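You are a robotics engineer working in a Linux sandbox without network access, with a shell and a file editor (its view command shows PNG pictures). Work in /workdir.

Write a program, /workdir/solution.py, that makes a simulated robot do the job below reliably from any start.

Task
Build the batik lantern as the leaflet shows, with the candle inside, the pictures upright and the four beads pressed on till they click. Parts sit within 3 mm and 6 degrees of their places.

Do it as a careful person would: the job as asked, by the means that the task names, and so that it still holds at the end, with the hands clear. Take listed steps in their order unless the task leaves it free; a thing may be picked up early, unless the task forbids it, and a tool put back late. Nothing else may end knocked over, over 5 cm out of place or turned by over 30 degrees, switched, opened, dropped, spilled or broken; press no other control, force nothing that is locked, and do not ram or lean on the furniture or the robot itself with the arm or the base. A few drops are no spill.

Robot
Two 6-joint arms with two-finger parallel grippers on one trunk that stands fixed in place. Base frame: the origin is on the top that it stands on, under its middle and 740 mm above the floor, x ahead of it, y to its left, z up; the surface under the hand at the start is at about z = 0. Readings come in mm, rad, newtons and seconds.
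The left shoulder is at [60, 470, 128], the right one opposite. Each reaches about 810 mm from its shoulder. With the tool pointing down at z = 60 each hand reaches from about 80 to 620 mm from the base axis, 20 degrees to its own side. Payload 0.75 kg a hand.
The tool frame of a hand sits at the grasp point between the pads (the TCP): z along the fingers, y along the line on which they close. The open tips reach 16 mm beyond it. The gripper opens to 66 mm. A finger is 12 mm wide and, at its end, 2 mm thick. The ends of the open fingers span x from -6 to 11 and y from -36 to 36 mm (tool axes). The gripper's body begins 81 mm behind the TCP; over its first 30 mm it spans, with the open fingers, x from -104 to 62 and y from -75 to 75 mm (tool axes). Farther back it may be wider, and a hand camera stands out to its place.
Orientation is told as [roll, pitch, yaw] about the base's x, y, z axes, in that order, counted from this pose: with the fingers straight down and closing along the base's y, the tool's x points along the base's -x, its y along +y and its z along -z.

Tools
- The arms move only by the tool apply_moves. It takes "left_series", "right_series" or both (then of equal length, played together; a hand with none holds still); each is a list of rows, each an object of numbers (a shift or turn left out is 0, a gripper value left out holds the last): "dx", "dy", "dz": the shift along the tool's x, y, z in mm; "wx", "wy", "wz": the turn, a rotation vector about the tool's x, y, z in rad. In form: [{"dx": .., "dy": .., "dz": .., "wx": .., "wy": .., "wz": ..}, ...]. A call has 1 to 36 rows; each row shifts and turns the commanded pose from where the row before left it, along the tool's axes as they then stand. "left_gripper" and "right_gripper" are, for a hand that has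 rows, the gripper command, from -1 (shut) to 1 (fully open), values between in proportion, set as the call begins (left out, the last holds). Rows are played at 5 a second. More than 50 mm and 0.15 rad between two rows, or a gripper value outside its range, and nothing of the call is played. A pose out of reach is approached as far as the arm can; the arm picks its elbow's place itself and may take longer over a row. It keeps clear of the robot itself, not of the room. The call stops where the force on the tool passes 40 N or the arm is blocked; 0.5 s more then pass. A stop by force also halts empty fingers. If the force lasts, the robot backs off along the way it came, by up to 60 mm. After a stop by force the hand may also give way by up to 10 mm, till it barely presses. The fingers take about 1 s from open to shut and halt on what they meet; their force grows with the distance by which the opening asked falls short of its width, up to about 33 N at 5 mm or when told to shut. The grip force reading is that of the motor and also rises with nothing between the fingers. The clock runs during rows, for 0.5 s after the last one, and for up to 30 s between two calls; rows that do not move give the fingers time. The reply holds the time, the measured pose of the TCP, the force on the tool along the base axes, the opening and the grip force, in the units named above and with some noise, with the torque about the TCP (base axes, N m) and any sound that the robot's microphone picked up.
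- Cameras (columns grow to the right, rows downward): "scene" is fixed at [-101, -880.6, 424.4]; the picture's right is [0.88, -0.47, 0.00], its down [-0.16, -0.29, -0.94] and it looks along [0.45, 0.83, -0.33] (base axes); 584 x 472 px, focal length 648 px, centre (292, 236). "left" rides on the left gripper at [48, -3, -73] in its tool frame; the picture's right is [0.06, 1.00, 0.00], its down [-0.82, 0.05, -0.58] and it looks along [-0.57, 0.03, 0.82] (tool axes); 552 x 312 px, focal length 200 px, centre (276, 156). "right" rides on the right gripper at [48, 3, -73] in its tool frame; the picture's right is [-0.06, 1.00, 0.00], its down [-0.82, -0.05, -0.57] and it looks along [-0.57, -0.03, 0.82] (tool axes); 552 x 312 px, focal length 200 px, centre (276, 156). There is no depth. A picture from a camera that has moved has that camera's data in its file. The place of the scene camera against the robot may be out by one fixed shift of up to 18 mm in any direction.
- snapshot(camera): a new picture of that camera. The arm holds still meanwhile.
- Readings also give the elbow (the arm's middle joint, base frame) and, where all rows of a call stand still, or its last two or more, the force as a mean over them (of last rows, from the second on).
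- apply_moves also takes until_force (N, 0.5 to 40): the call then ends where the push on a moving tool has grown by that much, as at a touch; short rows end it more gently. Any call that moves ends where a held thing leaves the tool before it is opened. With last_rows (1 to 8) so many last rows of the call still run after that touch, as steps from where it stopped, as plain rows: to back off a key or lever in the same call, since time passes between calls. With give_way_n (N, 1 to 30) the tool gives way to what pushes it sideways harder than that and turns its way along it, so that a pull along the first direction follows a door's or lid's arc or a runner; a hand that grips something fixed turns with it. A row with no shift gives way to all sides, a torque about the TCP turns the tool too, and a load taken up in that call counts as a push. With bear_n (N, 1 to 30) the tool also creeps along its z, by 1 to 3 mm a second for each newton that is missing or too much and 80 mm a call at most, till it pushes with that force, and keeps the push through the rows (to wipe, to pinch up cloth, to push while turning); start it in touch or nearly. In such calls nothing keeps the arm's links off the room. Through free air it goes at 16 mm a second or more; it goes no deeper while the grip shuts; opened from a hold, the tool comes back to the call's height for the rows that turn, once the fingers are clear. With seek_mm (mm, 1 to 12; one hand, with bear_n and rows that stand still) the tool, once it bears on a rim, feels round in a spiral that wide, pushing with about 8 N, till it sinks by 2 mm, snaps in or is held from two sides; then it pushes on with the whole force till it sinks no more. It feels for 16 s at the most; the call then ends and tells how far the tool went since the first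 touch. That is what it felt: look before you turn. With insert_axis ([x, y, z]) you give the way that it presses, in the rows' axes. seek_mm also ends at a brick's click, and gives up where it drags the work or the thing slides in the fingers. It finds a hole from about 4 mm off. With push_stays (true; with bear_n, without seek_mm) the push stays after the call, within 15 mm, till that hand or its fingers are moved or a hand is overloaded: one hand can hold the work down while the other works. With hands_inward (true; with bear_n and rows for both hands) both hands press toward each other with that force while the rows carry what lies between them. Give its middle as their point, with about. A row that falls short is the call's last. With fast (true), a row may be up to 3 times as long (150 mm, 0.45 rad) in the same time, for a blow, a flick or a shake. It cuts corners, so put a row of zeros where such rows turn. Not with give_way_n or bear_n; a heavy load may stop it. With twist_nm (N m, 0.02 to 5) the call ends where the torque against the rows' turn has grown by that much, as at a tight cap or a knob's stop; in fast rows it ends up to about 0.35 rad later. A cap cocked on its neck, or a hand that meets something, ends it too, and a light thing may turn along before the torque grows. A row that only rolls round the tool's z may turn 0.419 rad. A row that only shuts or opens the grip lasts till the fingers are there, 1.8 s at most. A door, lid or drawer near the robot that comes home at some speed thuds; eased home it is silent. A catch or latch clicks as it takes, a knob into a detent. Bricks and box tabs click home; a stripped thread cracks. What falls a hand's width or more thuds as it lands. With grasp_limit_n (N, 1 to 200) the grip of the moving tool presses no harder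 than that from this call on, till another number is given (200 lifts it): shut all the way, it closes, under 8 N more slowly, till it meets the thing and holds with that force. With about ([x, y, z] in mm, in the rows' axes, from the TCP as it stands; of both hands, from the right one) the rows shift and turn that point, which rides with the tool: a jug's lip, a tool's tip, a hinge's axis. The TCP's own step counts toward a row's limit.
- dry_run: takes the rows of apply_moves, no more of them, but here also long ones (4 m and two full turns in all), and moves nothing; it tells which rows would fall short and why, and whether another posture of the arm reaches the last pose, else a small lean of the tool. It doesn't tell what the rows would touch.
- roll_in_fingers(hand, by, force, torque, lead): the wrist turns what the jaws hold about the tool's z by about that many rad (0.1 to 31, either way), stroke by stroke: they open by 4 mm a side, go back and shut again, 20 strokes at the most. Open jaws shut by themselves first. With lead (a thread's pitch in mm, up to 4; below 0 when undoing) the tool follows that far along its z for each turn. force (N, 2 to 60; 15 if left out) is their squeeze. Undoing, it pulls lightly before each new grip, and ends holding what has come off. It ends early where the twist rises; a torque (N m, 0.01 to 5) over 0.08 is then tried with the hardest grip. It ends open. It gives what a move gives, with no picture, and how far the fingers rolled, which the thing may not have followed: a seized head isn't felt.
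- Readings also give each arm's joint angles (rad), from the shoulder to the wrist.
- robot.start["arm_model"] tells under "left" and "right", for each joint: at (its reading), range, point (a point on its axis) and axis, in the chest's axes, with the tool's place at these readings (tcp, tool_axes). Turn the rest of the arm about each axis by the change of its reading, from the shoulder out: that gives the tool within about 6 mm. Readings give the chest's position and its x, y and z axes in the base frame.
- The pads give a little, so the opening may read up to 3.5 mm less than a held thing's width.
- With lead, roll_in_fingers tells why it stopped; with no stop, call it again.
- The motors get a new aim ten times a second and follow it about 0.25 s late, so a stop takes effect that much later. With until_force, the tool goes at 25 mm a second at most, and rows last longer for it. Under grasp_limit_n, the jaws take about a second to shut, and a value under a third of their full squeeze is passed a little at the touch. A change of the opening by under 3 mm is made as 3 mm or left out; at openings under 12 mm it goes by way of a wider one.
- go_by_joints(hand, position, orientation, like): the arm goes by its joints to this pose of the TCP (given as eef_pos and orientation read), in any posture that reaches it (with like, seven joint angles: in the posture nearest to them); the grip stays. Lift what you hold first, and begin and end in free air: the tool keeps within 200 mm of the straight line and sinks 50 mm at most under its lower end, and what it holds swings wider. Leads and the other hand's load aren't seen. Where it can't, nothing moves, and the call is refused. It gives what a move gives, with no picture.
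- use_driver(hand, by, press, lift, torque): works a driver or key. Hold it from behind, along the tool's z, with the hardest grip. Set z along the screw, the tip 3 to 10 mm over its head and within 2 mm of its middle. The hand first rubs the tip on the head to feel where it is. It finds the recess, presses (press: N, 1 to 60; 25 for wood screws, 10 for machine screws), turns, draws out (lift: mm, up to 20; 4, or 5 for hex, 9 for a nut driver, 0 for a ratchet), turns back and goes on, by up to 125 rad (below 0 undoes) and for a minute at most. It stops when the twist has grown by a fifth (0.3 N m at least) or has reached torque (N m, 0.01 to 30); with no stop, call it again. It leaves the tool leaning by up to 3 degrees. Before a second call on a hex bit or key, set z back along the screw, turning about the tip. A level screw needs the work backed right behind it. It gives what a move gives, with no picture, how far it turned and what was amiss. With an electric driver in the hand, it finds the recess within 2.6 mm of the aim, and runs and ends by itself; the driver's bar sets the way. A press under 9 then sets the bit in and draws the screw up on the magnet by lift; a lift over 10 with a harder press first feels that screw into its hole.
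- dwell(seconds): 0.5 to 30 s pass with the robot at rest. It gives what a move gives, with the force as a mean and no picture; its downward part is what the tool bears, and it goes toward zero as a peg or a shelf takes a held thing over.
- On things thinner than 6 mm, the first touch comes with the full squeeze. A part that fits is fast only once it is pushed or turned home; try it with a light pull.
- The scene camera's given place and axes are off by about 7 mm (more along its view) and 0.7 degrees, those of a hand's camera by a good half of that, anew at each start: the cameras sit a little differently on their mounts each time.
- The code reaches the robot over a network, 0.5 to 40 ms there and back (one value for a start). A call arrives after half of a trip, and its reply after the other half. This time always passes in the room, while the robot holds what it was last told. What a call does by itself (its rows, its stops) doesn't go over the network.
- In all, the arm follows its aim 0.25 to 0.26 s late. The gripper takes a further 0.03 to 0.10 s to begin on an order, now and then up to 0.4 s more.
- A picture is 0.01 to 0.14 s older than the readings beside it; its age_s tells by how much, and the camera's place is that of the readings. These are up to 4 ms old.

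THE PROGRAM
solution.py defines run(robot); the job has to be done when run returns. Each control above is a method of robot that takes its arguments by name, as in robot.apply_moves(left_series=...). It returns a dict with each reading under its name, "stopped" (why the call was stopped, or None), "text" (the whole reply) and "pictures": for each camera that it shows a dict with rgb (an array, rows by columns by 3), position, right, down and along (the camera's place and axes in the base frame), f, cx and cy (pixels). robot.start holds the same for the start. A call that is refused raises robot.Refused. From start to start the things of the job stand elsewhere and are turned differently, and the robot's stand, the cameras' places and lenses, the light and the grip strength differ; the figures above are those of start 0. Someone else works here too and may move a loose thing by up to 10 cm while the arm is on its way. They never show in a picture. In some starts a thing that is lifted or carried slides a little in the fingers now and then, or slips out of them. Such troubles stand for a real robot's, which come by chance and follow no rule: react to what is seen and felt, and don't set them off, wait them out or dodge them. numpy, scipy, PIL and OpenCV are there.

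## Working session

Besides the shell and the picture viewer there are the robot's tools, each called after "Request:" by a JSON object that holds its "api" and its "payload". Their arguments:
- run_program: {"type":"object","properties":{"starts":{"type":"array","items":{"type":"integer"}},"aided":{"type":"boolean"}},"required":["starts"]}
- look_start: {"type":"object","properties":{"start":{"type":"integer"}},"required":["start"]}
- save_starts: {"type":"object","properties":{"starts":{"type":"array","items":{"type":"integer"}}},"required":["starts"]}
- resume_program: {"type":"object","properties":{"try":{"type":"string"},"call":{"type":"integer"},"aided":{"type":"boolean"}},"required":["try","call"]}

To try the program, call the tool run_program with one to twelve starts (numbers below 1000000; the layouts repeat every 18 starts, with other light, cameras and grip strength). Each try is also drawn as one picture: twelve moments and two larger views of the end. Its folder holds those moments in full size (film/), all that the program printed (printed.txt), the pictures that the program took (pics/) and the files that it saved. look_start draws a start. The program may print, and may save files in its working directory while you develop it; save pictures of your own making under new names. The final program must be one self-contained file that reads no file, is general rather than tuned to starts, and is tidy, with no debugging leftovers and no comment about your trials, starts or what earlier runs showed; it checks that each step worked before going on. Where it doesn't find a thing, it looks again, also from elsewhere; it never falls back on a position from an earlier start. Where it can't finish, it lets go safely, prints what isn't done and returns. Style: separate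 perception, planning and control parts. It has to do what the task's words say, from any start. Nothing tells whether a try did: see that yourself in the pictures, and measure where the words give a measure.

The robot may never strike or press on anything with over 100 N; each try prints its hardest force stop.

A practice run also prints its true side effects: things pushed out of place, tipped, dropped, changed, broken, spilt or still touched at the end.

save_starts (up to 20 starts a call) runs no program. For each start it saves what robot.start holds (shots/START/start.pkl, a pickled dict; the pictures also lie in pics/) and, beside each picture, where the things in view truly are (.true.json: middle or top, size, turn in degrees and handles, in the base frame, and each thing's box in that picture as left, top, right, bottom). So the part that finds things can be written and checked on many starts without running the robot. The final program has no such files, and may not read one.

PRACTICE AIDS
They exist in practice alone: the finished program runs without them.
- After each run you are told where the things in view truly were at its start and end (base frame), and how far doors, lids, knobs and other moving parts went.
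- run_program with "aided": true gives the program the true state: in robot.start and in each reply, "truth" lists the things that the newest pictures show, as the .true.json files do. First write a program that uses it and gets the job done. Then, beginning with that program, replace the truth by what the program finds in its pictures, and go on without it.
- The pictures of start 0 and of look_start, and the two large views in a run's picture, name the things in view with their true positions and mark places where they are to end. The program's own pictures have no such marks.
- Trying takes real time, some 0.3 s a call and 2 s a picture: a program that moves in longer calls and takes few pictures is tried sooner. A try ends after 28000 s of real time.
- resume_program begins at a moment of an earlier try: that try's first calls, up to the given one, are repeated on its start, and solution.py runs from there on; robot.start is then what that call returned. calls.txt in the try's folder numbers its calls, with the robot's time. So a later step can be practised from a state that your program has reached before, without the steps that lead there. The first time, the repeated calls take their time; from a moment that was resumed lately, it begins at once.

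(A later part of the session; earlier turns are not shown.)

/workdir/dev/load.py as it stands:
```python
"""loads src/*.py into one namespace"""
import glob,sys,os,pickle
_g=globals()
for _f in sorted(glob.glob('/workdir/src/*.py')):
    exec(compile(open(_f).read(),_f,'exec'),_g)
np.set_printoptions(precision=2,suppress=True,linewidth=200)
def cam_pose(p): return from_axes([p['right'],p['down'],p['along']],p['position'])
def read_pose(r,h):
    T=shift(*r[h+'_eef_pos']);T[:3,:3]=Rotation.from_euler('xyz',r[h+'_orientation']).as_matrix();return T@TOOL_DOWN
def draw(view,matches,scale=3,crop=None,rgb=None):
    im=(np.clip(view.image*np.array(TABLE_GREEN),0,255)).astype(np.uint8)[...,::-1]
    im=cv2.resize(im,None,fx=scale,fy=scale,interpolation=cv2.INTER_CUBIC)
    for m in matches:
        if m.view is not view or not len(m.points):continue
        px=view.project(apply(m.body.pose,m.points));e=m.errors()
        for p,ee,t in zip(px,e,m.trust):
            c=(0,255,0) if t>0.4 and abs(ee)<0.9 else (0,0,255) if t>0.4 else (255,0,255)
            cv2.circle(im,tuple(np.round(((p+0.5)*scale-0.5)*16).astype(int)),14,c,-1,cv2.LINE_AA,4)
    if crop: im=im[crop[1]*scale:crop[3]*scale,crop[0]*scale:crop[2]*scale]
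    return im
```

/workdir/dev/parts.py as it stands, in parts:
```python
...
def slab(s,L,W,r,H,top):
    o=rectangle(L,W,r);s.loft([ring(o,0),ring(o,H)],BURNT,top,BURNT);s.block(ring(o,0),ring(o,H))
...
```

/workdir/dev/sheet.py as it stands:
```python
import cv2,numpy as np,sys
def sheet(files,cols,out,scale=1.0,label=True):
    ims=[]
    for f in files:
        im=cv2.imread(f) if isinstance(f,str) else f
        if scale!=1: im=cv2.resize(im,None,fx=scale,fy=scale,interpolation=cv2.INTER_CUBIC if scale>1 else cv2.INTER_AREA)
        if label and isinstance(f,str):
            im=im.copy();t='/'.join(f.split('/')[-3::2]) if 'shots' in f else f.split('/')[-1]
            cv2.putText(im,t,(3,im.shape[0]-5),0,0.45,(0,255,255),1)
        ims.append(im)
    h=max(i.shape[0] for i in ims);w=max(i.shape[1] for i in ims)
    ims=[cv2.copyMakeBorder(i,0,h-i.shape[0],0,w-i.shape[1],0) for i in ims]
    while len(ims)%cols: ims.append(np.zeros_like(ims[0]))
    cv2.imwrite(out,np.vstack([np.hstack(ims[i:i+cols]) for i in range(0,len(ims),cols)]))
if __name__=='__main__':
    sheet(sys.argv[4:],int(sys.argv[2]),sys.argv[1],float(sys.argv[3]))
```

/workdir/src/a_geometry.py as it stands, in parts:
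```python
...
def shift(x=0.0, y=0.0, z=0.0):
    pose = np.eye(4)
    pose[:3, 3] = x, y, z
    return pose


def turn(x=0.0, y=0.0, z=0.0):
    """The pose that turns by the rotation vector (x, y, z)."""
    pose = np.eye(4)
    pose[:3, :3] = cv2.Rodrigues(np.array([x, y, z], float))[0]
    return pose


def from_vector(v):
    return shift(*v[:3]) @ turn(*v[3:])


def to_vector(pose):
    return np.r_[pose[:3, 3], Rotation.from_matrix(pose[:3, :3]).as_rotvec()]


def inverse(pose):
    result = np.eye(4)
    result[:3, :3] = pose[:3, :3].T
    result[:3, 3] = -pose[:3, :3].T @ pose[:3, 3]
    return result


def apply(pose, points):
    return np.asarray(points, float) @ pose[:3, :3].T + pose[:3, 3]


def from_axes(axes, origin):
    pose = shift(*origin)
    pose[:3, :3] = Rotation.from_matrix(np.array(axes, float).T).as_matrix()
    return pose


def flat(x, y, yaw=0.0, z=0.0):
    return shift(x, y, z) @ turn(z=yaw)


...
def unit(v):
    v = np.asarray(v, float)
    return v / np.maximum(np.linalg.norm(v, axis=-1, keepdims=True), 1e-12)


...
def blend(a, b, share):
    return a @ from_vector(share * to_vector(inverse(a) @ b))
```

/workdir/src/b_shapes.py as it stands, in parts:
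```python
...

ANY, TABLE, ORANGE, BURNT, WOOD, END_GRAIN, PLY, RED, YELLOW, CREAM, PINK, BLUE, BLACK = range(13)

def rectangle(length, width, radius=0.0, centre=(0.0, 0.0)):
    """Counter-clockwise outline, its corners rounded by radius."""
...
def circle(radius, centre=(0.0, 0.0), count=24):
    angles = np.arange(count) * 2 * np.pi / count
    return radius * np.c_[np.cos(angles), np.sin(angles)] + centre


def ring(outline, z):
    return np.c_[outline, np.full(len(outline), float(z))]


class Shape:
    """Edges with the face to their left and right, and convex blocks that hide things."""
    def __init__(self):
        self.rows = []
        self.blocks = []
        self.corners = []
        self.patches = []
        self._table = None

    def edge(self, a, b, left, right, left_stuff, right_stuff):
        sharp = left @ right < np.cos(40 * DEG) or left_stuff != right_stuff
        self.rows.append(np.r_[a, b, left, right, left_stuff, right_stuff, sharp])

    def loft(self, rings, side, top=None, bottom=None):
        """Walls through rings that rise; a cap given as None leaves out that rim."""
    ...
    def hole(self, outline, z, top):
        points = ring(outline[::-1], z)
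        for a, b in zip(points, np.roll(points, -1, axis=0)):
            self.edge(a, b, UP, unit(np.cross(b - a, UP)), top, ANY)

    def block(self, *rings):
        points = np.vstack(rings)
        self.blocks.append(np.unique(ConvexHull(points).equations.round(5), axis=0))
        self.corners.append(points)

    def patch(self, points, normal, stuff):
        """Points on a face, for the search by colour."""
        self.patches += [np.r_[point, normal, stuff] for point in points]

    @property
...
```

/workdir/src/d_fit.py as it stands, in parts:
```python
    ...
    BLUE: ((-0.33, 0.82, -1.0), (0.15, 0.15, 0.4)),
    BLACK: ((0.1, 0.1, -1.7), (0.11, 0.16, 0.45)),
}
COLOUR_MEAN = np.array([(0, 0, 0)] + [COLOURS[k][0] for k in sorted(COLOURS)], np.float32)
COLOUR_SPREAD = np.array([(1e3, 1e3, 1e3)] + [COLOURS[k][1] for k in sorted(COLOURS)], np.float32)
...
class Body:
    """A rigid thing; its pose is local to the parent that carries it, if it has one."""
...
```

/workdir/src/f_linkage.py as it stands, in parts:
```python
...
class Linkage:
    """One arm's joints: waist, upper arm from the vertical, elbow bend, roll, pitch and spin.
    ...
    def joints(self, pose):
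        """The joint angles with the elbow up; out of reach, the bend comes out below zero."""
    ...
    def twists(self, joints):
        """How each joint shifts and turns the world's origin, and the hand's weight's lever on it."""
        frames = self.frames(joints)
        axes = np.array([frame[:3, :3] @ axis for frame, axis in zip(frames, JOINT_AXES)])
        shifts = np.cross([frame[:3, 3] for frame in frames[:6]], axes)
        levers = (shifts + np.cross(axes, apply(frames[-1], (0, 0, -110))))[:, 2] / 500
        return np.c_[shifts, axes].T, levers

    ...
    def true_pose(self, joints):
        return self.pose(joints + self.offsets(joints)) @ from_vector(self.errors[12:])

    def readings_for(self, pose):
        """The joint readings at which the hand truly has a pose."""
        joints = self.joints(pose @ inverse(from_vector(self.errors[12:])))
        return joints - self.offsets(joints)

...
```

View /workdir/v/a.png

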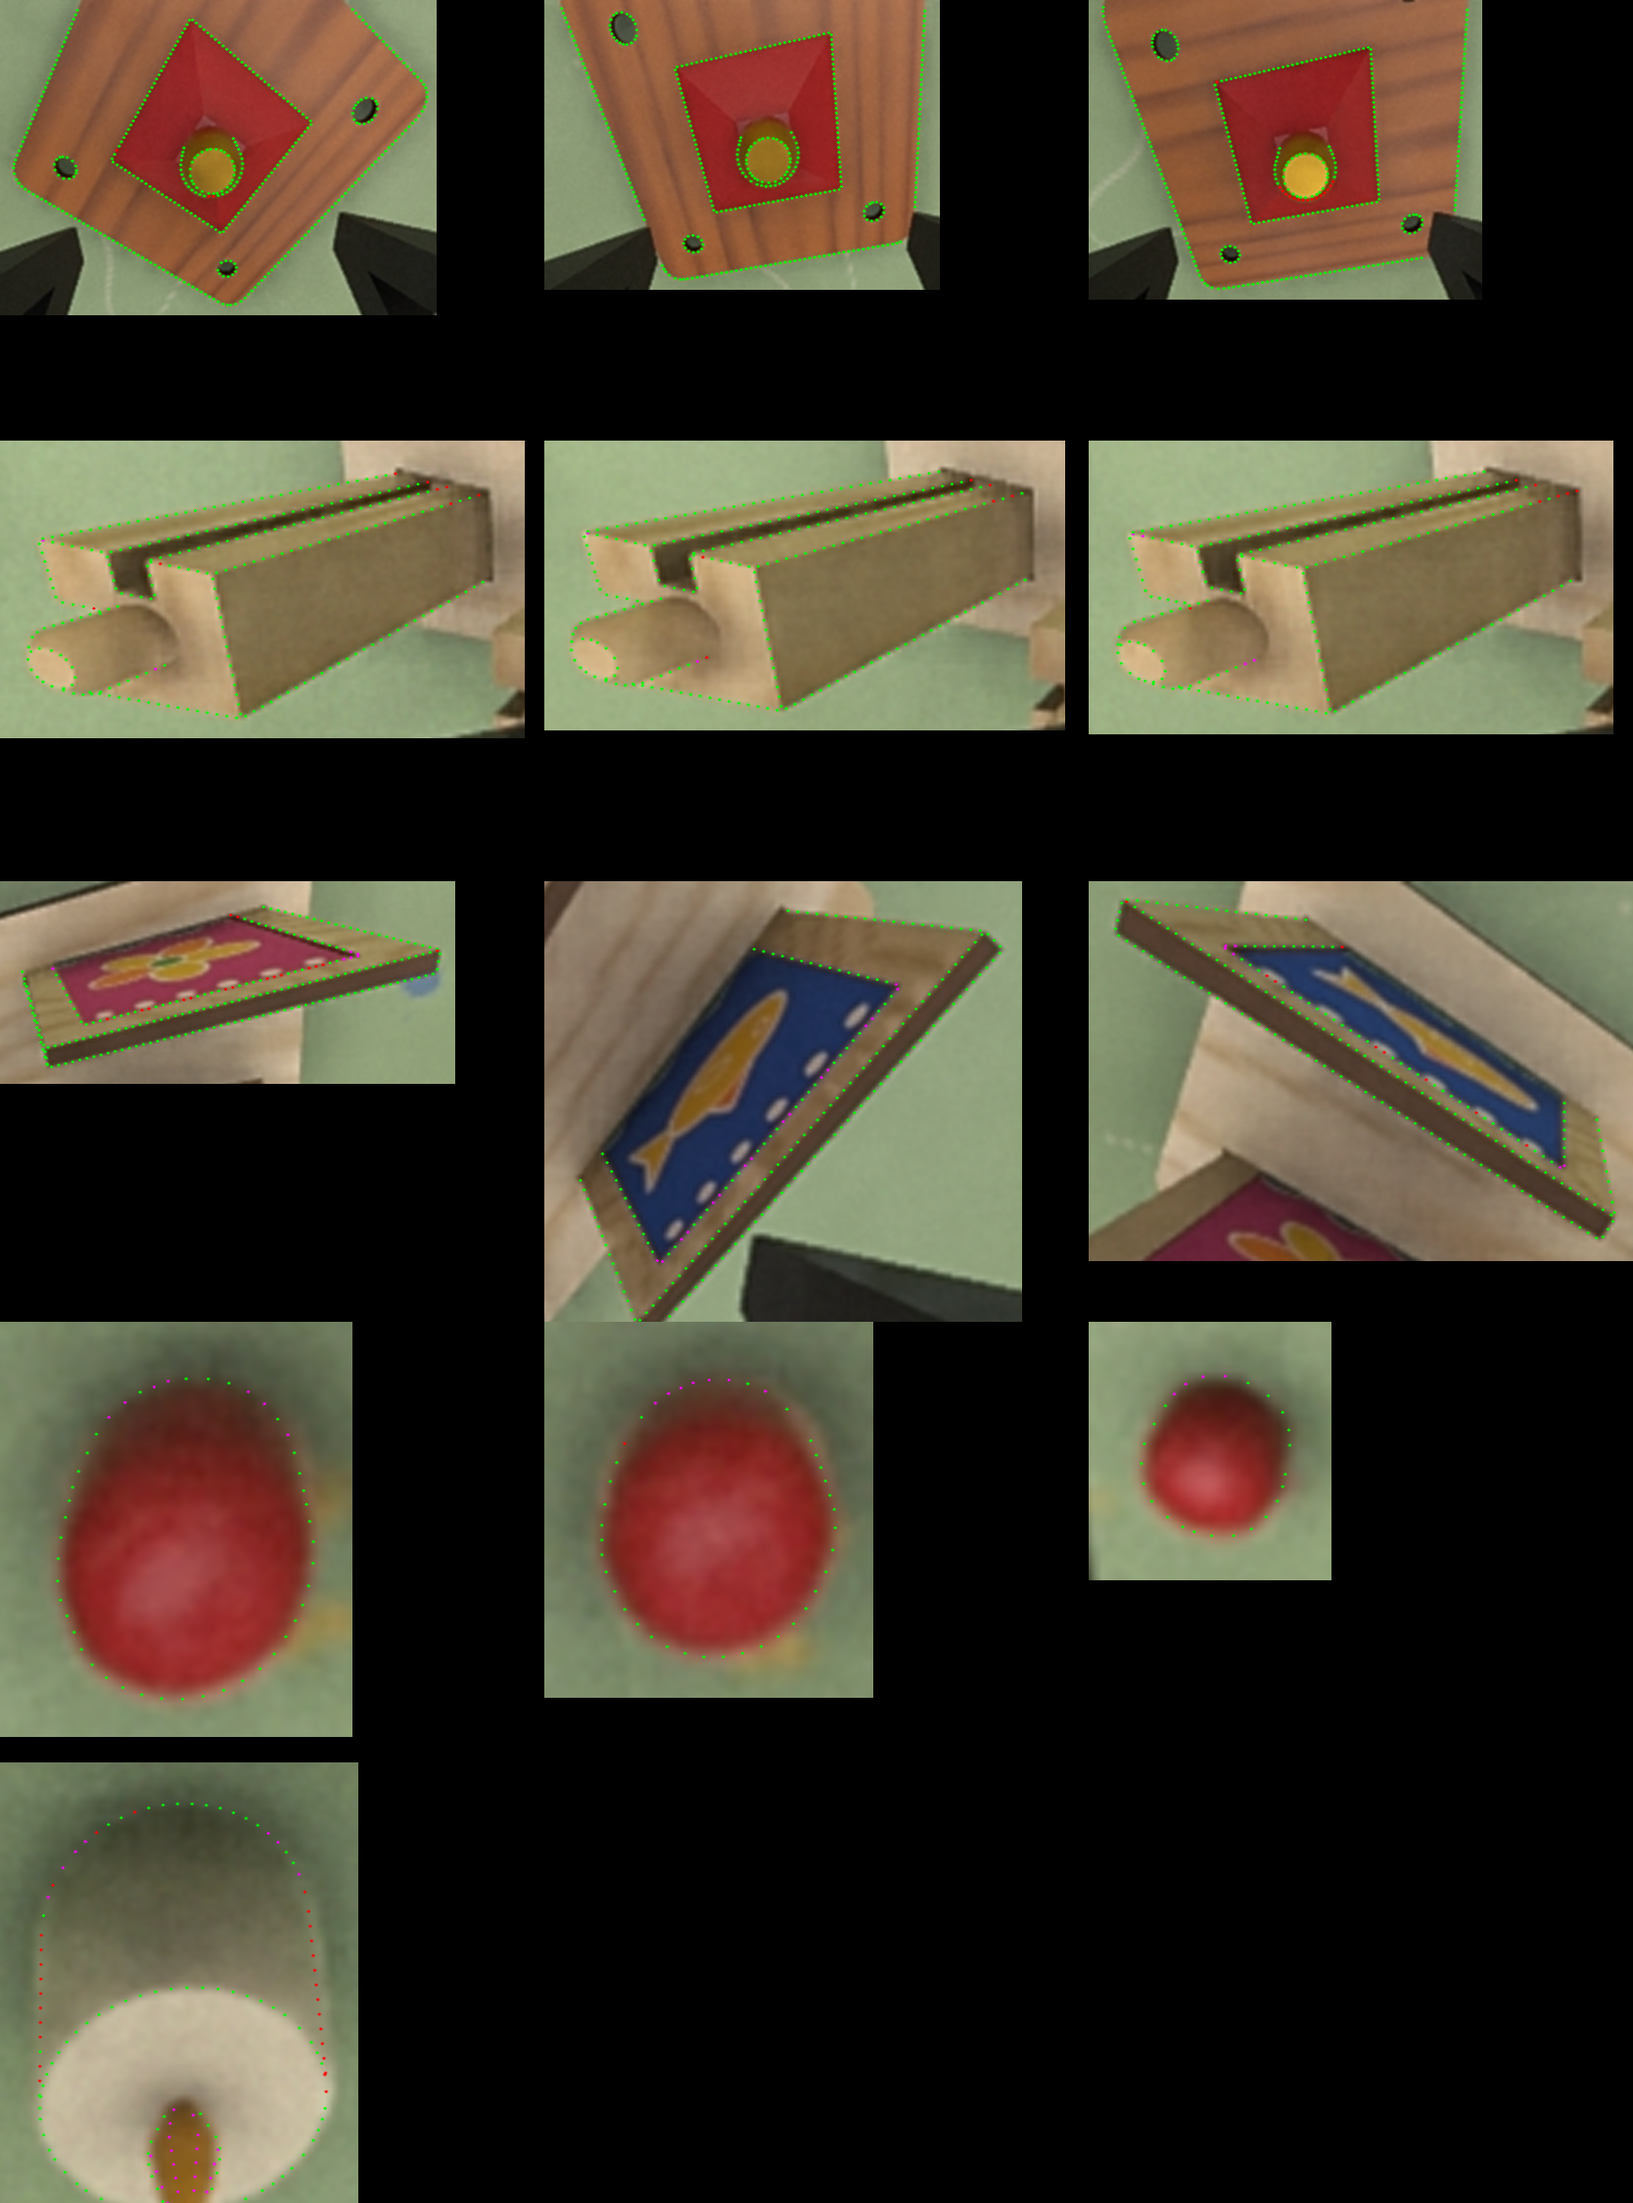

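```bash
cd /workdir/dev; cat > t12.py <<'E'
from load import *
for log in('007_start17','005_start9','008_start17'):
  L=pickle.load(open(f'../runs/{log}/log.pkl','rb'));st=L[0][2]
  for h in('left','right'):
    K=Linkage(st,h);cmd=read_pose(st,h);E=[];T=[];D=[];q0=K.joints(cmd);Lv=[]
    for n,k,r in L[1:]:
        if n!='apply_moves' or h+'_series' not in k:continue
        for row in k[h+'_series']:cmd=cmd@from_vector([row.get(a,0) for a in('dx','dy','dz','wx','wy','wz')])
        if r['stopped'] or 'reach' in r['text']:break
        X=read_pose(r,h);q=K.joints(X);tw,lev=K.twists(q);F=np.array(r[h+'_contact_force']);M=np.array(r[h+'_ft_torque'])+np.cross(X[:3,3]/1e3,F)
        E.append(K.joints(cmd)-q);T.append(tw[:3].T@F/1e3+tw[3:].T@M);D.append(q-q0);q0=q;Lv.append(lev)
    E,T,D,Lv=map(np.array,(E,T,D,Lv));print(log,h,len(E))
    for j in range(6):
        A=np.c_[E[:,j],Lv[:,j],np.ones(len(E))];c=np.linalg.lstsq(A,-T[:,j],rcond=None)[0]
        up=E[D[:,j]>.02,j]*1e3;dn=E[D[:,j]<-.02,j]*1e3
        print(' j',j,'kp %.1f lever %.2f c %.2f res %.2f'%(*c,(A@c+T[:,j]).std()),' lag up %.1f±%.1f down %.1f±%.1f'%(up.mean(),up.std(),dn.mean(),dn.std()) if len(up) and len(dn) else '')
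E
python t12.py
```

```text
007_start17 left 83
 j 0 kp 2.3 lever 0.00 c -0.02 res 0.30  lag up 3.1±5.8 down -0.3±7.5
 j 1 kp -2.0 lever 0.59 c 0.25 res 0.57  lag up 9.1±3.0 down -7.7±10.9
 j 2 kp 137.8 lever -6.29 c -3.67 res 0.80  lag up 5.1±5.9 down -7.2±5.0
 j 3 kp 0.9 lever 0.27 c 0.01 res 0.12  lag up -9.0±6.6 down -9.4±7.2
 j 4 kp -64.1 lever -1.41 c 0.06 res 0.65  lag up 0.9±4.1 down -4.6±7.3
 j 5 kp -0.1 lever 0.00 c 0.00 res 0.02  lag up 9.4±6.4 down 0.7±11.3
007_start17 right 84
 j 0 kp -12.2 lever 0.00 c 0.04 res 0.33  lag up -0.4±2.4 down -3.6±4.9
 j 1 kp -28.3 lever 1.13 c 0.35 res 0.72  lag up 2.7±15.4 down -21.6±9.2
 j 2 kp 45.2 lever -16.17 c -9.65 res 1.78  lag up 5.3±8.7 down 4.1±25.6
 j 3 kp 3.8 lever -0.81 c -0.04 res 0.11  lag up 13.6±3.7 down 9.8±8.4
 j 4 kp -7.5 lever 0.46 c 0.36 res 1.31  lag up -2.6±15.2 down -3.4±5.6
 j 5 kp 1.3 lever 0.00 c 0.00 res 0.02  lag up 1.3±8.7 down -3.9±5.0
005_start9 left 16
 j 0 kp 34.7 lever 0.00 c 0.04 res 0.14  lag up -0.2±1.0 down -1.8±2.3
 j 1 kp -7.5 lever -0.39 c -0.46 res 0.24  lag up 16.8±1.2 down -10.7±6.0
 j 2 kp 176.8 lever 93.64 c 55.64 res 0.68  lag up 1.7±8.0 down -10.5±2.1
 j 3 kp -727.2 lever -4159.17 c 0.02 res 0.09 
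 j 4 kp -12.8 lever 498.97 c 0.07 res 0.32  lag up 7.3±3.3 down -3.1±0.0
 j 5 kp 1.2 lever 0.00 c -0.00 res 0.02  lag up 1.0±3.4 down -3.0±3.5
005_start9 right 16
 j 0 kp 15.3 lever 0.00 c 0.10 res 0.15  lag up -1.0±2.2 down -3.6±0.6
 j 1 kp 7.2 lever 0.04 c -0.27 res 0.58  lag up 12.2±2.0 down -15.2±8.4
 j 2 kp 193.5 lever -12.48 c -6.17 res 0.89  lag up 0.2±3.4 down -14.8±2.9
 j 3 kp -22.1 lever -153.01 c 0.01 res 0.09 
 j 4 kp -45.9 lever 246.40 c -0.11 res 0.70  lag up 8.4±4.4 down 1.7±5.8
 j 5 kp 2.8 lever 0.00 c 0.01 res 0.02  lag up 0.5±5.6 down -10.6±5.2
008_start17 left 12
 j 0 kp 12.1 lever 0.00 c 0.09 res 0.23 
 j 1 kp -44.7 lever -1.21 c -0.84 res 0.36  lag up 7.0±0.0 down -8.3±0.6
 j 2 kp 62.6 lever -164.09 c -97.52 res 0.76  lag up 4.6±9.1 down -6.8±0.0
 j 3 kp 556.9 lever 3048.83 c 0.14 res 0.12 
 j 4 kp 59.8 lever 1435.59 c -0.27 res 0.41  lag up 11.7±0.0 down -7.5±6.7
 j 5 kp -0.5 lever 0.00 c -0.01 res 0.02  lag up 7.1±0.0 down -5.0±3.6
008_start17 right 20
 j 0 kp 11.9 lever 0.00 c -0.10 res 0.34  lag up -3.5±7.5 down -5.8±2.6
 j 1 kp 1.1 lever 0.33 c 0.08 res 0.37  lag up 16.1±5.1 down 2.2±12.5
 j 2 kp 77.0 lever 5.77 c 3.83 res 0.79  lag up -4.3±9.4 down -15.3±3.5
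 j 3 kp 0.7 lever 1.83 c 0.00 res 0.14  lag up -1.9±23.2 down 16.8±9.7
 j 4 kp 20.2 lever 1.40 c -0.18 res 0.50  lag up 12.2±7.6 down 5.8±4.2
 j 5 kp 0.6 lever 0.00 c -0.00 res 0.03  lag up -7.1±10.6 down 2.6±32.0
```

```bash
cd /workdir; python - <<'E'
s=open('src/b_shapes.py').read()
s=s.replace('RED, YELLOW, CREAM, PINK, BLUE, BLACK = range(13)','RED, YELLOW, CREAM, PINK, BLUE, BLACK, PAPER = range(14)')
s=s.replace('''        self.patches = []
''','')
s=s.replace('''    def patch(self, points, normal, stuff):
        """Points on a face, for the search by colour."""
        self.patches += [np.r_[point, normal, stuff] for point in points]
''','''    def slab(self, outline, height, side, top):
        rings = ring(outline, 0), ring(outline, height)
        self.loft(rings, side, top, ANY)
        self.block(*rings)

    def lathe(self, profile, side, top=None, bottom=None, count=20):
        rings = [ring(circle(radius, count=count), z) for radius, z in profile]
        self.loft(rings, side, top, bottom)
        self.block(*rings)
''').replace("self.loft(rings, side, top, ANY)","self.loft(rings, side, top, BURNT)")
open('src/b_shapes.py','w').write(s)
s=open('src/d_fit.py').read()
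s=s.replace('''    BLACK: ((0.1, 0.1, -1.7), (0.11, 0.16, 0.45)),
''','''    BLACK: ((0.1, 0.1, -1.7), (0.11, 0.16, 0.45)),
    PAPER: ((0.14, 0.22, -0.05), (0.04, 0.05, 0.3)),
''')
open('src/d_fit.py','w').write(s)
E
cat > src/c_parts.py <<'E'


# Each part's origin is the middle of its underside.
CORNERS = 42.0 * np.array([(-1, -1), (1, -1), (1, 1), (-1, 1)])
BASE_TOP = 18.0
FLOOR = 6.0
POST_SHOULDER = 116.5
POST_LENGTH = 132.5
PANE_WIDTH = 73.0
PANE_HEIGHT = 104.0
ROOF_PLATE = 6.0
POST_PLACES = [flat(x, 0, z=FLOOR) for x in (-82.5, -27.5, 27.5, 82.5)]
PANE_PLACES = [flat(x, y, z=FLOOR) for x in (-50, 50) for y in (-27, 27)]
PAD = np.array([3.8, 0.0, 16.0])


def base_shape():
    shape = Shape()
    shape.slab(rectangle(124, 124, 8), BASE_TOP, BURNT, ORANGE)
    for outline in [circle(19.5, count=32)] + [rectangle(20.5, 20.5, centre=c) for c in CORNERS]:
        shape.hole(outline, BASE_TOP, ORANGE)
    return shape


def roof_shape():
    shape = Shape()
    shape.slab(rectangle(120, 120, 8), ROOF_PLATE, BURNT, ORANGE)
    for corner in CORNERS:
        shape.hole(circle(4.6, corner, 12), ROOF_PLATE, ORANGE)
    eaves = ring(rectangle(56, 56), 8)
    for a, b in zip(eaves, np.roll(eaves, -1, axis=0)):
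        outward = unit(np.cross(b - a, UP))
        shape.edge(a, b, unit(outward + 1.3 * UP), outward, RED, ANY)
    shape.block(eaves, ring(rectangle(16, 16), 24))
    shape.lathe([(8.5, 24), (9.9, 29), (10.1, 38.7), (7, 44)], ANY, YELLOW)
    return shape


def post_shape():
    """A post's grooves open toward its x and its y."""
    shape = Shape()
    half, slit, root = 10, 2.35, 5.1
    outline = np.array([(half, -half), (half, -slit), (root, -slit), (root, slit), (half, slit), (half, half),
                        (slit, half), (slit, root), (-slit, root), (-slit, half), (-half, half), (-half, -half)])
    sides = [WOOD, ANY, ANY, ANY, WOOD, WOOD, ANY, ANY, ANY, WOOD, WOOD, WOOD]
    shape.loft([ring(outline, 12), ring(outline, POST_SHOULDER)], sides, END_GRAIN)
    shape.loft([ring(rectangle(20, 20), 0), ring(rectangle(20, 20), 12)], WOOD, bottom=WOOD)
    shape.block(ring(outline, 0), ring(outline, POST_SHOULDER))
    shape.lathe([(4, POST_SHOULDER), (4, POST_LENGTH - 2.5), (2.5, POST_LENGTH)], ANY, END_GRAIN, count=12)
    return shape


def pane_shape(cloth):
    shape = Shape()
    outline = rectangle(PANE_WIDTH, 4)
    rings = ring(outline, 0), ring(outline, PANE_HEIGHT)
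    shape.loft(rings, [WOOD, ANY, WOOD, ANY], ANY, ANY)
    shape.block(*rings)
    for side in (1, -1):
        window = np.array([(-side * x, 2 * side, z + PANE_HEIGHT / 2) for x, z in rectangle(55, 86)])
        facing = np.array([0.0, side, 0.0])
        for a, b in zip(window, np.roll(window, -1, axis=0)):
            shape.edge(a, b, facing, facing, cloth, WOOD)
    return shape


def rack_shape(length, width, height):
    shape = Shape()
    shape.slab(rectangle(length, width, 6), height, BURNT, PLY)
    return shape


def candle_shape():
    shape = Shape()
    shape.lathe([(19, 0), (19, 30)], ANY, CREAM, ANY, 32)
    shape.block(ring(circle(4.5, count=8), 30), ring(circle(4.5, count=8), 40), [(0, 0, 49)])
    return shape


def bead_shape():
    shape = Shape()
    shape.lathe([(8.3, 0), (9.8, 4), (10.05, 11), (8.8, 15), (4.8, 18)], RED, bottom=RED, count=16)
    return shape


def finger_shape(side):
    """The finger on one side of the shut gripper, in the tool's axes."""
    shape = Shape()
    mirror = np.array([1, side, 1])
    lines = [((16.6, 19.7, -24), (8.8, 1.7, 16)), ((8.8, -0.1, 16), (-1.2, -0.1, 16)),
             ((-1.2, -0.1, 16), (-23, 5.9, -44))]
    for line in lines:
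        a, b = (mirror * line)[::side]
        facing = unit((48, 0, -73) - a)
        shape.edge(a, b, facing, -facing, BLACK, ANY)
    tip = [(x, y, 16) for x in (-1.2, 8.8) for y in (-0.1, 1.7)]
    root = [(x, y, -50) for x in (-25.2, 21.8) for y in (6.5, 31.5)]
    knuckle = [(x, y, z) for x, z in circle(14.5, (17, -55), 12) for y in (6, 33)]
    carriage = [(x, y, -81) for x in (-27, 26) for y in (10, 33)]
    shape.block(mirror * tip, mirror * root)
    shape.block(mirror * knuckle, mirror * carriage)
    return shape


def box_shape(low, high):
    shape = Shape()
    shape.block(list(itertools.product(*zip(low, high))))
    return shape


SHAPES = {
    "base": base_shape(),
    "roof": roof_shape(),
    "post": post_shape(),
    "flower pane": pane_shape(PINK),
    "fish pane": pane_shape(BLUE),
    "post rack": rack_shape(210, 52, 16),
    "pane rack": rack_shape(200, 90, 24),
    "candle": candle_shape(),
    "bead": bead_shape(),
}
FINGERS = {side: finger_shape(side) for side in (1, -1)}
E
cat > src/i_arm.py <<'E'

# ======================================================================================
# Control
# ======================================================================================

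FULL_OPENING = 66.0
ROW_KEYS = ("dx", "dy", "dz", "wx", "wy", "wz")
MOST_ROWS = 36
FRICTION_BAND = np.array([3, 22, 9, 6, 7, 6]) / 1000
SMALLEST_STEP = 0.0004


class Trouble(Exception):
    """A step did not work."""


class Arm:
    """Moves one hand to true poses, allowing for the errors and the friction of its joints."""

    def __init__(self, robot, side):
        self.robot, self.side = robot, side
        self.sign = 1 if side == "left" else -1
        self.linkage = Linkage(robot.start, side)
        self.hand = Body(side + " hand")
        self.slack = np.eye(4)
        self.held = None
        self.read(robot.start)
        self.command = self.reading
        self.leads = np.array([-FRICTION_BAND, FRICTION_BAND]) / 2
        picture = robot.start["pictures"][side]
        camera = from_axes([picture["right"], picture["down"], picture["along"]], picture["position"])
        self.mount = inverse(self.reading) @ camera

    def read(self, reply):
        self.reply = reply
        self.reading = shift(*reply[self.side + "_eef_pos"])
        self.reading[:3, :3] = Rotation.from_euler("xyz", reply[self.side + "_orientation"]).as_matrix()
        self.reading = self.reading @ TOOL_DOWN
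        self.joints = self.linkage.joints(self.reading)
        self.opening = reply[self.side + "_opening"]
        self.correct(self.slack)

    def correct(self, slack):
        """Sets what the hand is known to be off from the linkage's reckoning, hereabouts."""
        self.slack = slack
        self.hand.local = slack @ self.linkage.true_pose(self.joints)

    @property
    def pose(self):
        return self.hand.local

    def joints_for(self, pose):
        return self.linkage.readings_for(inverse(self.slack) @ pose)

    def look(self):
        picture = self.robot.snapshot(camera=self.side)["pictures"][self.side]
        return HandView(picture, self.linkage, self.joints, self.pose, self.mount, self.opening)

    def play(self, aims, pause=1, pace=40.0, **options):
        """Runs the commanded pose through joint angles; tells whether it got to the end."""
        rows = []
        for aim in aims:
            first, last = self.command, self.linkage.pose(aim)
            distance, angle = gap(first, last)
            count = int(max(distance / pace, angle / 0.13)) + 1
            for k in range(count):
                pose = blend(first, last, (k + 1) / count)
                rows.append(dict(zip(ROW_KEYS, to_vector(inverse(self.command) @ pose).tolist())))
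                self.command = pose
        rows += [{}] * pause
        for k in range(0, len(rows), MOST_ROWS):
            self.read(self.robot.apply_moves(**{self.side + "_series": rows[k:k + MOST_ROWS]}, **options))
            if self.reply["stopped"] or "out of reach" in self.reply["text"]:
                self.command = self.reading
                return False
        return True

    def follow(self, path, pause=2, free=True, **options):
        """Goes through joint readings, each joint's aim leading it by as much as its friction takes."""
        before, lead = self.joints, self.linkage.joints(self.command) - self.joints
        origin, ways, aims = self.joints, np.zeros(6), []
        for joints in path:
            step = joints - before
            moves = np.abs(step) > SMALLEST_STEP
            ways = np.where(moves, np.sign(step), ways)
            lead = np.where(moves, np.where(step > 0, self.leads[1], self.leads[0]), lead)
            before = np.where(moves, joints, before)
            aims.append(before + lead)
        arrived = self.play(aims, pause, **options)
        if arrived and free:
            change = np.clip(aims[-1] - self.joints - lead, -0.02, 0.02)
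            far = np.abs(self.joints - origin).max() > 0.1
            self.leads += change * [(ways < 0) | far & (ways > 0), (ways > 0) | far & (ways < 0)]
            band = np.clip(self.leads[1] - self.leads[0], 0.3 * FRICTION_BAND, 2.2 * FRICTION_BAND)
            self.leads = np.where(ways < 0, [self.leads[0], self.leads[0] + band], [self.leads[1] - band, self.leads[1]])
        return arrived

    def swing(self, *poses, **options):
        """Goes to poses by the straight way in joint angles."""
        path = [self.joints]
        for pose in poses:
            goal = self.joints_for(pose)
            path += list(np.linspace(path[-1], goal, int(np.abs(goal - path[-1]).max() / 0.07) + 2)[1:])
        return self.follow(path[1:], **options)

    def slide(self, *poses, step=12.0, **options):
        """Goes to poses along straight lines."""
        path, first = [], self.pose
        for last in poses:
            distance, angle = gap(first, last)
            count = int(max(distance / step, angle * 200 / step)) + 1
            path += [self.joints_for(blend(first, last, (k + 1) / count)) for k in range(count)]
            first = last
        return self.follow(path, **options)

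    def miss(self, pose, points):
        return np.linalg.norm(apply(pose, points) - apply(self.pose, points), axis=-1).max()

    def settle(self, pose, tolerance=1.0, points=(PAD,), tries=6):
        """Nudges the hand till these points of it are within tolerance of where a pose has them."""
        for _ in range(tries):
            if self.miss(pose, points) <= tolerance or not self.slide(pose):
                break
        return self.miss(pose, points) <= tolerance

    def grip(self, opening, pause=5, **options):
        options[self.side + "_gripper"] = float(np.clip(2 * opening / FULL_OPENING - 1, -1, 1))
        self.play([], pause, **options)
E
cat >> src/d_fit.py <<'E'


class HandView(View):
    """A picture from a hand's camera, with the hand and its fingers as they then stood."""

    def __init__(self, picture, linkage, joints, pose, mount, opening):
        self.linkage, self.joints = linkage, joints
        self.hand = Body("hand", local=pose)
        fingers = [Body("finger", shape, shift(y=side * opening / 2), self.hand) for side, shape in FINGERS.items()]
        super().__init__(picture, Body("camera", local=mount, parent=self.hand), fingers)

    def reckon(self):
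        self.hand.local = self.linkage.true_pose(self.joints)
E
cat > dev/rec.py <<'E'
"""dev-only: recording proxy, checkpoints"""
import pickle,time,os,numpy as np
class Rec:
    def __init__(s,robot,offset=0):
        s._r=robot;s.start=robot.start;s.items=[('start',{},robot.start)];s.Refused=robot.Refused;s.n=offset
    def __getattr__(s,name):
        if name.startswith('_'):raise AttributeError(name)
        def f(**k):
            r=getattr(s._r,name)(**k);s.items.append((name,k,r));s.n+=1;return r
        return f
    def save(s,n='log.pkl'):pickle.dump(s.items,open(n,'wb'))
E
cat > solution.py <<'E'
import sys
sys.path.insert(0,'/workdir/dev')
from load import *
from rec import Rec
def aim(x,y,z,yaw,pitch,sign):
    return flat(x,sign*y,sign*yaw*DEG,z)@turn(y=-pitch*DEG)@TOOL_DOWN
SURVEY=[(330,190,290,0,14),(270,180,290,0,0),(170,210,290,0,-12),(250,400,280,-10,0),(300,380,270,-90,0),(240,240,270,-90,22),(260,170,250,-80,42),(200,140,250,-130,20),(330,250,270,-45,20)]
def run(robot):
    robot=Rec(robot);A=[Arm(robot,s) for s in('left','right')]
    for a in A:
        a.slide(shift(z=max(0,280-a.pose[2,3]))@a.pose)
        a.swing(aim(250,400,280,-10,0,a.sign))
    for a in A:
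        for p in SURVEY:
            T=aim(*p,a.sign);ok=a.swing(T,pause=4);a.look()
            print(a.side,p,ok,a.pose[:3,3]-T[:3,3],a.joints_for(T))
        if robot.start['truth'] and 0: pass
        a.swing(aim(250,400,280,-10,0,a.sign))
    robot.save()
E
cat runs/008_start17/calls.txt | head -8
```

```text
1 2.4 s apply_moves
2 4.1 s apply_moves
3 5.8 s apply_moves
4 5.8 s snapshot
5 7.5 s apply_moves
6 7.6 s snapshot
7 9.3 s apply_moves
8 9.3 s snapshot
```

Request:
{"api": "run_program", "payload": {"starts": [3], "aided": true}}

```text
start 3: the program ran to its end; ended at 79 s after 42 calls; force stops 0; side effects: none; picture: runs/009_start3/film.png
truly, at the start (base frame, mm): lantern base middle [87.0, -171.0, 9.0], turned -150.0 degrees; battery candle middle [134.0, 277.0, 25.0], turned -150.0 degrees; grooved post middle [401.0, 231.0, 72.0], turned -91.0 degrees; grooved post middle [400.0, 176.0, 72.0], turned -1.0 degrees; grooved post middle [399.0, 121.0, 72.0], turned -91.0 degrees; grooved post middle [398.0, 66.0, 72.0], turned 179.0 degrees; flower pane middle [459.0, -239.0, 58.0], turned -107.0 degrees; flower pane middle [480.0, -351.0, 58.0], turned -107.0 degrees; fish pane middle [429.0, -335.0, 58.0], turned -107.0 degrees; fish pane middle [510.0, -256.0, 58.0], turned -107.0 degrees; lantern roof middle [459.0, -78.0, 22.0], turned 179.0 degrees; corner bead middle [250.0, 73.0, 9.0], turned 98.0 degrees; corner bead middle [278.0, 156.0, 9.0], turned 50.0 degrees; corner bead middle [377.0, 388.0, 9.0], turned -159.0 degrees; corner bead middle [195.0, 401.0, 9.0], turned 75.0 degrees
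truly, at the end (base frame, mm): lantern base middle [87.0, -171.0, 9.0], turned -150.0 degrees; battery candle middle [134.0, 277.0, 25.0], turned -150.0 degrees; grooved post middle [401.0, 231.0, 72.0], turned -91.0 degrees; grooved post middle [400.0, 176.0, 72.0], turned -1.0 degrees; grooved post middle [399.0, 121.0, 72.0], turned -91.0 degrees; grooved post middle [398.0, 66.0, 72.0], turned 179.0 degrees; flower pane middle [459.0, -239.0, 58.0], turned -107.0 degrees; flower pane middle [480.0, -351.0, 58.0], turned -107.0 degrees; fish pane middle [429.0, -335.0, 58.0], turned -107.0 degrees; fish pane middle [510.0, -256.0, 58.0], turned -107.0 degrees; lantern roof middle [459.0, -78.0, 22.0], turned 179.0 degrees; corner bead middle [250.0, 73.0, 9.0], turned 98.0 degrees; corner bead middle [278.0, 156.0, 9.0], turned 50.0 degrees; corner bead middle [377.0, 388.0, 9.0], turned -159.0 degrees; corner bead middle [195.0, 401.0, 9.0], turned 75.0 degrees; pane rack middle [469.0, -295.0, 12.0], turned -107.0 degrees
left (330, 190, 290, 0, 14) True [ 1.4  2.9 -8.6] [-0.9   0.21  1.18  0.19  1.61 -0.88]
left (270, 180, 290, 0, 0) True [ 1.  -1.6 -0.5] [-0.94  0.21  1.15  0.    1.78 -0.94]
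left (170, 210, 290, 0, -12) True [ 1.6 -2.4 -0.3] [-1.04  0.02  1.38 -0.19  1.85 -1.08]
left (250, 400, 280, -10, 0) True [-4.8  0.3  5.2] [-0.35 -0.3   1.67  0.    1.77 -0.18]
left (300, 380, 270, -90, 0) True [ 0.4  0.8 -2.1] [-0.36 -0.14  1.58  0.    1.7   1.21]
left (240, 240, 270, -90, 22) True [ 0.2 -2.  -1.3] [-0.71 -0.2   1.68 -0.29  1.41  0.87]
left (260, 170, 250, -80, 42) True [3.3 2.8 0.6] [-0.76 -0.18  1.85 -0.53  0.91  0.84]
left (200, 140, 250, -130, 20) True [-0.8  0.2 -3.9] [-0.99  0.11  1.44 -0.34  1.49  1.29]
left (330, 250, 270, -45, 20) True [-0.5 -0.6  1.3] [-0.66 -0.06  1.55 -0.04  1.31  0.13]
right (330, 190, 290, 0, 14) True [ 2.6 -2.5 -6.3] [ 0.9   0.21  1.18 -0.19  1.61  0.88]
right (270, 180, 290, 0, 0) True [ 0.6  0.8 -0.6] [0.94 0.21 1.15 0.   1.78 0.94]
right (170, 210, 290, 0, -12) True [-1.1  2.3  0.4] [1.04 0.02 1.38 0.19 1.85 1.09]
right (250, 400, 280, -10, 0) True [-1.9 -1.   3.2] [ 0.35 -0.3   1.67  0.    1.77  0.18]
right (300, 380, 270, -90, 0) True [-0.7  0.2 -0.8] [ 0.36 -0.13  1.58  0.    1.7  -1.21]
right (240, 240, 270, -90, 22) True [ 3.6  0.6 -2.6] [ 0.71 -0.2   1.68  0.29  1.41 -0.87]
right (260, 170, 250, -80, 42) True [ 2.5 -3.   0.9] [ 0.76 -0.18  1.85  0.53  0.91 -0.84]
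right (200, 140, 250, -130, 20) True [-1.8  1.2 -3.3] [ 0.99  0.11  1.44  0.34  1.49 -1.29]
right (330, 250, 270, -45, 20) True [-2.1 -0.2  0.7] [ 0.66 -0.06  1.55  0.04  1.31 -0.13]
```

```bash
cd /workdir; P=runs/009_start3/pics; python dev/sheet.py v/a.png 3 1 $(ls $P/0[0-9][0-9]_left.png $P/0[0-9][0-9]_right.png | grep -v 000_)
```

```text
(no output)
```

View /workdir/v/a.png

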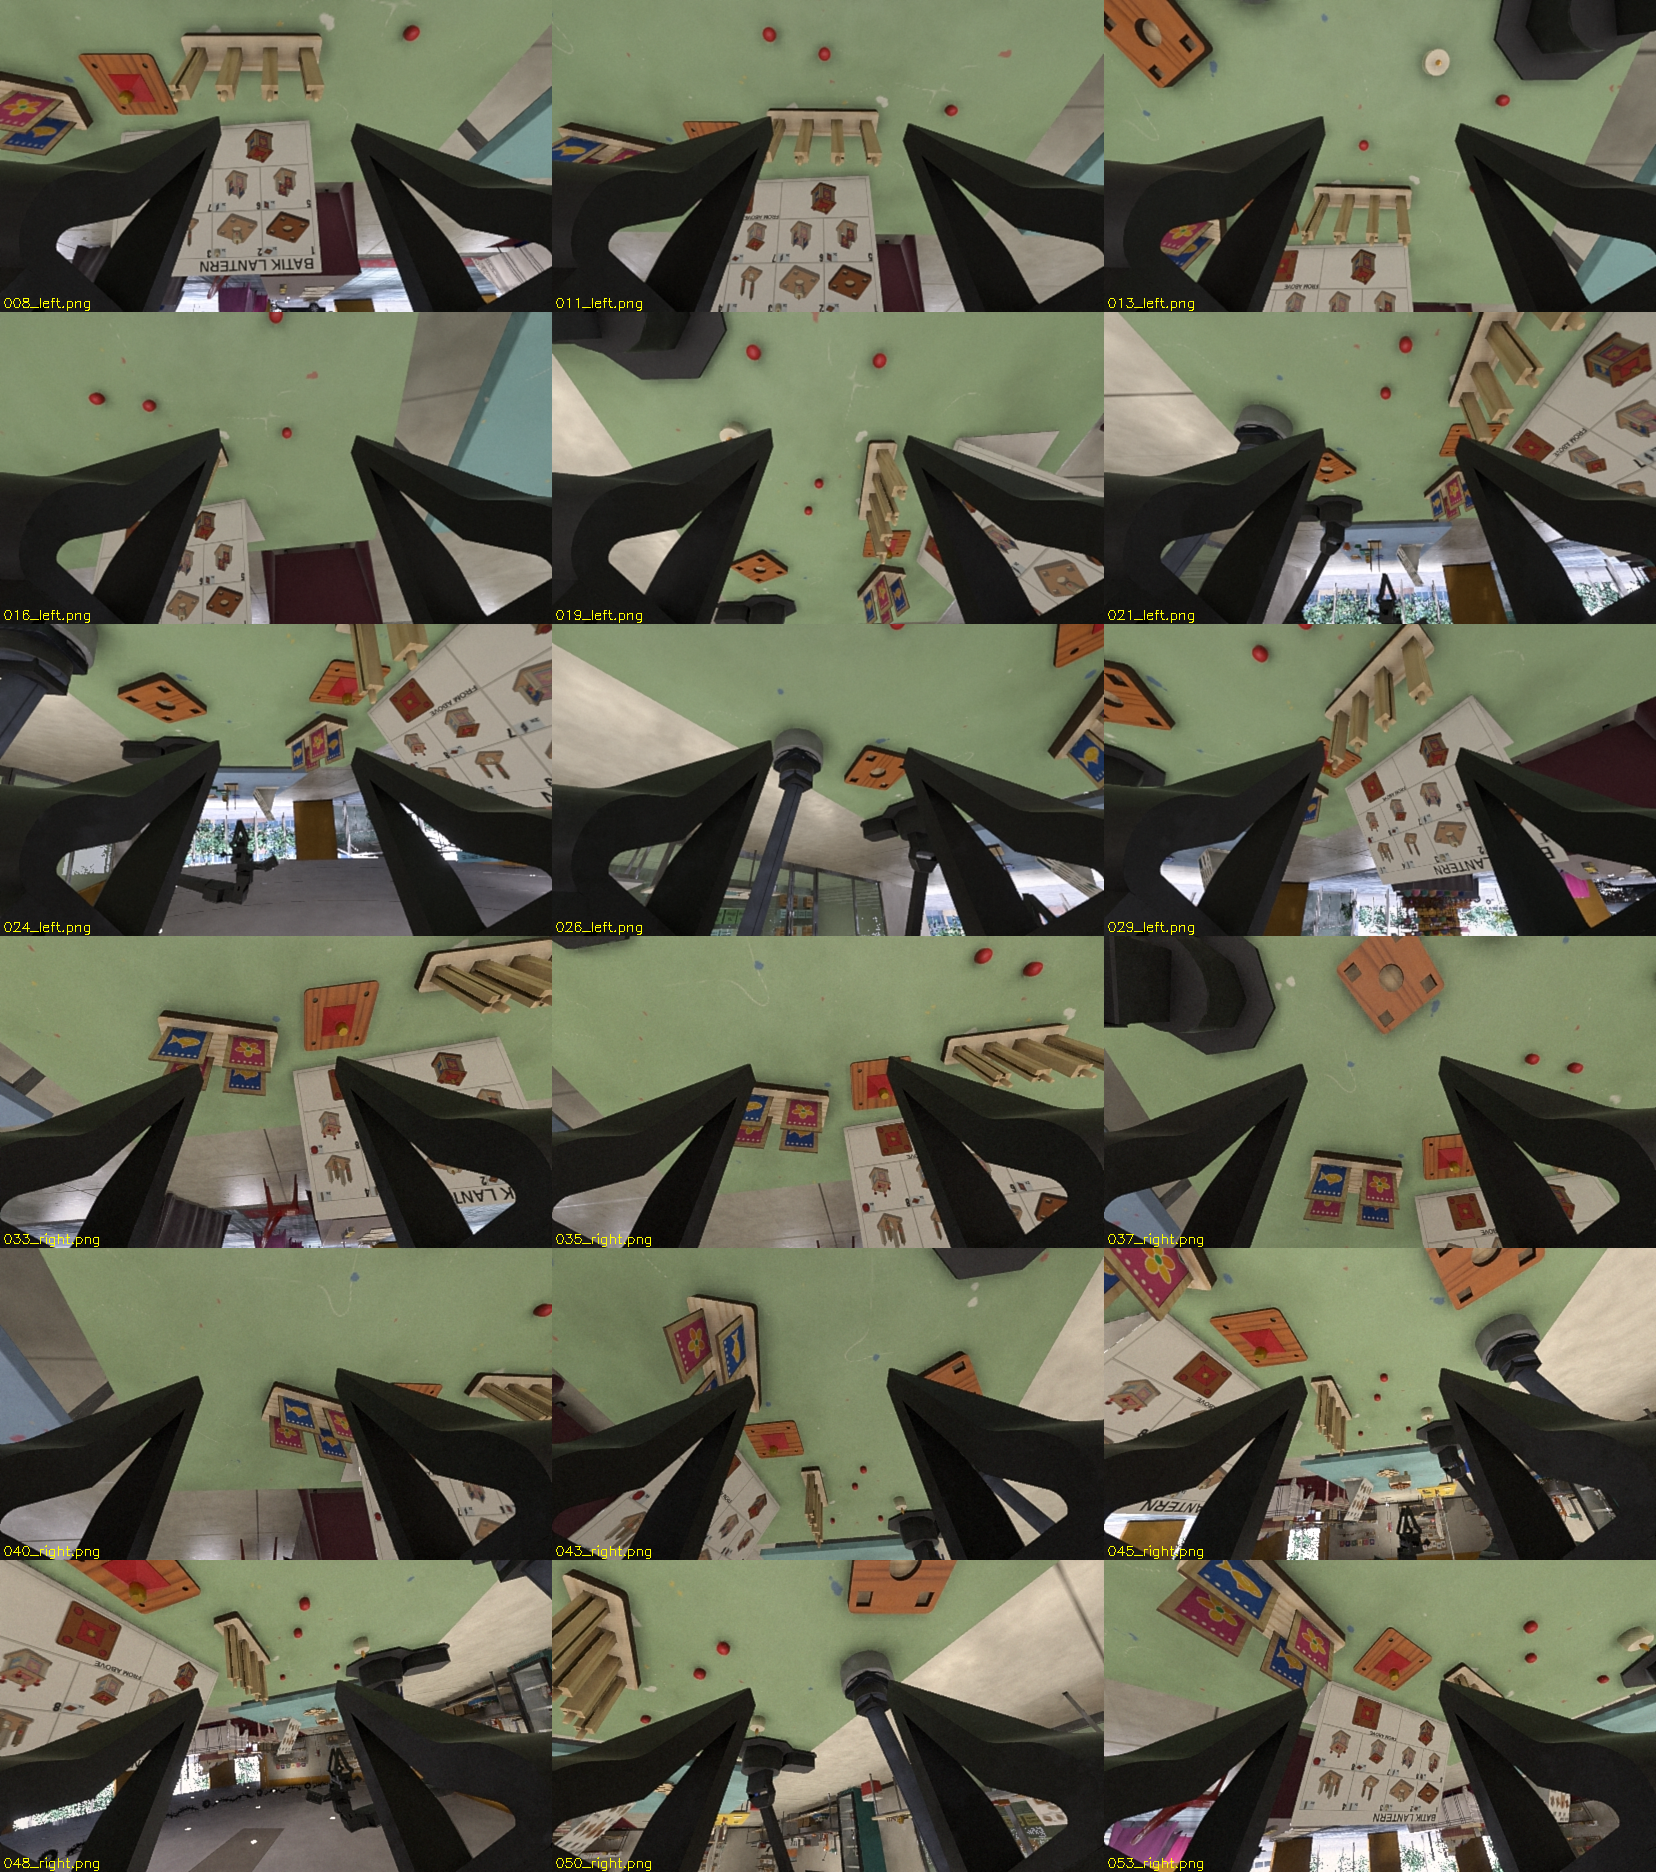

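```bash
cd /workdir; python - <<'E'
s=open('solution.py').read()
import re
s=re.sub(r'SURVEY=.*','SURVEY=[(270,440,290,-90,0),(270,300,290,-90,3),(250,190,270,-90,12),(240,150,250,-80,26),(170,210,290,0,-14),(210,210,300,0,-3),(290,200,300,0,2),(330,190,290,0,12),(310,300,270,40,10)]',s)
s=re.sub(r'\n +print\(a.side.*','',s)
open('solution.py','w').write(s)
E
```

```text
(no output)
```

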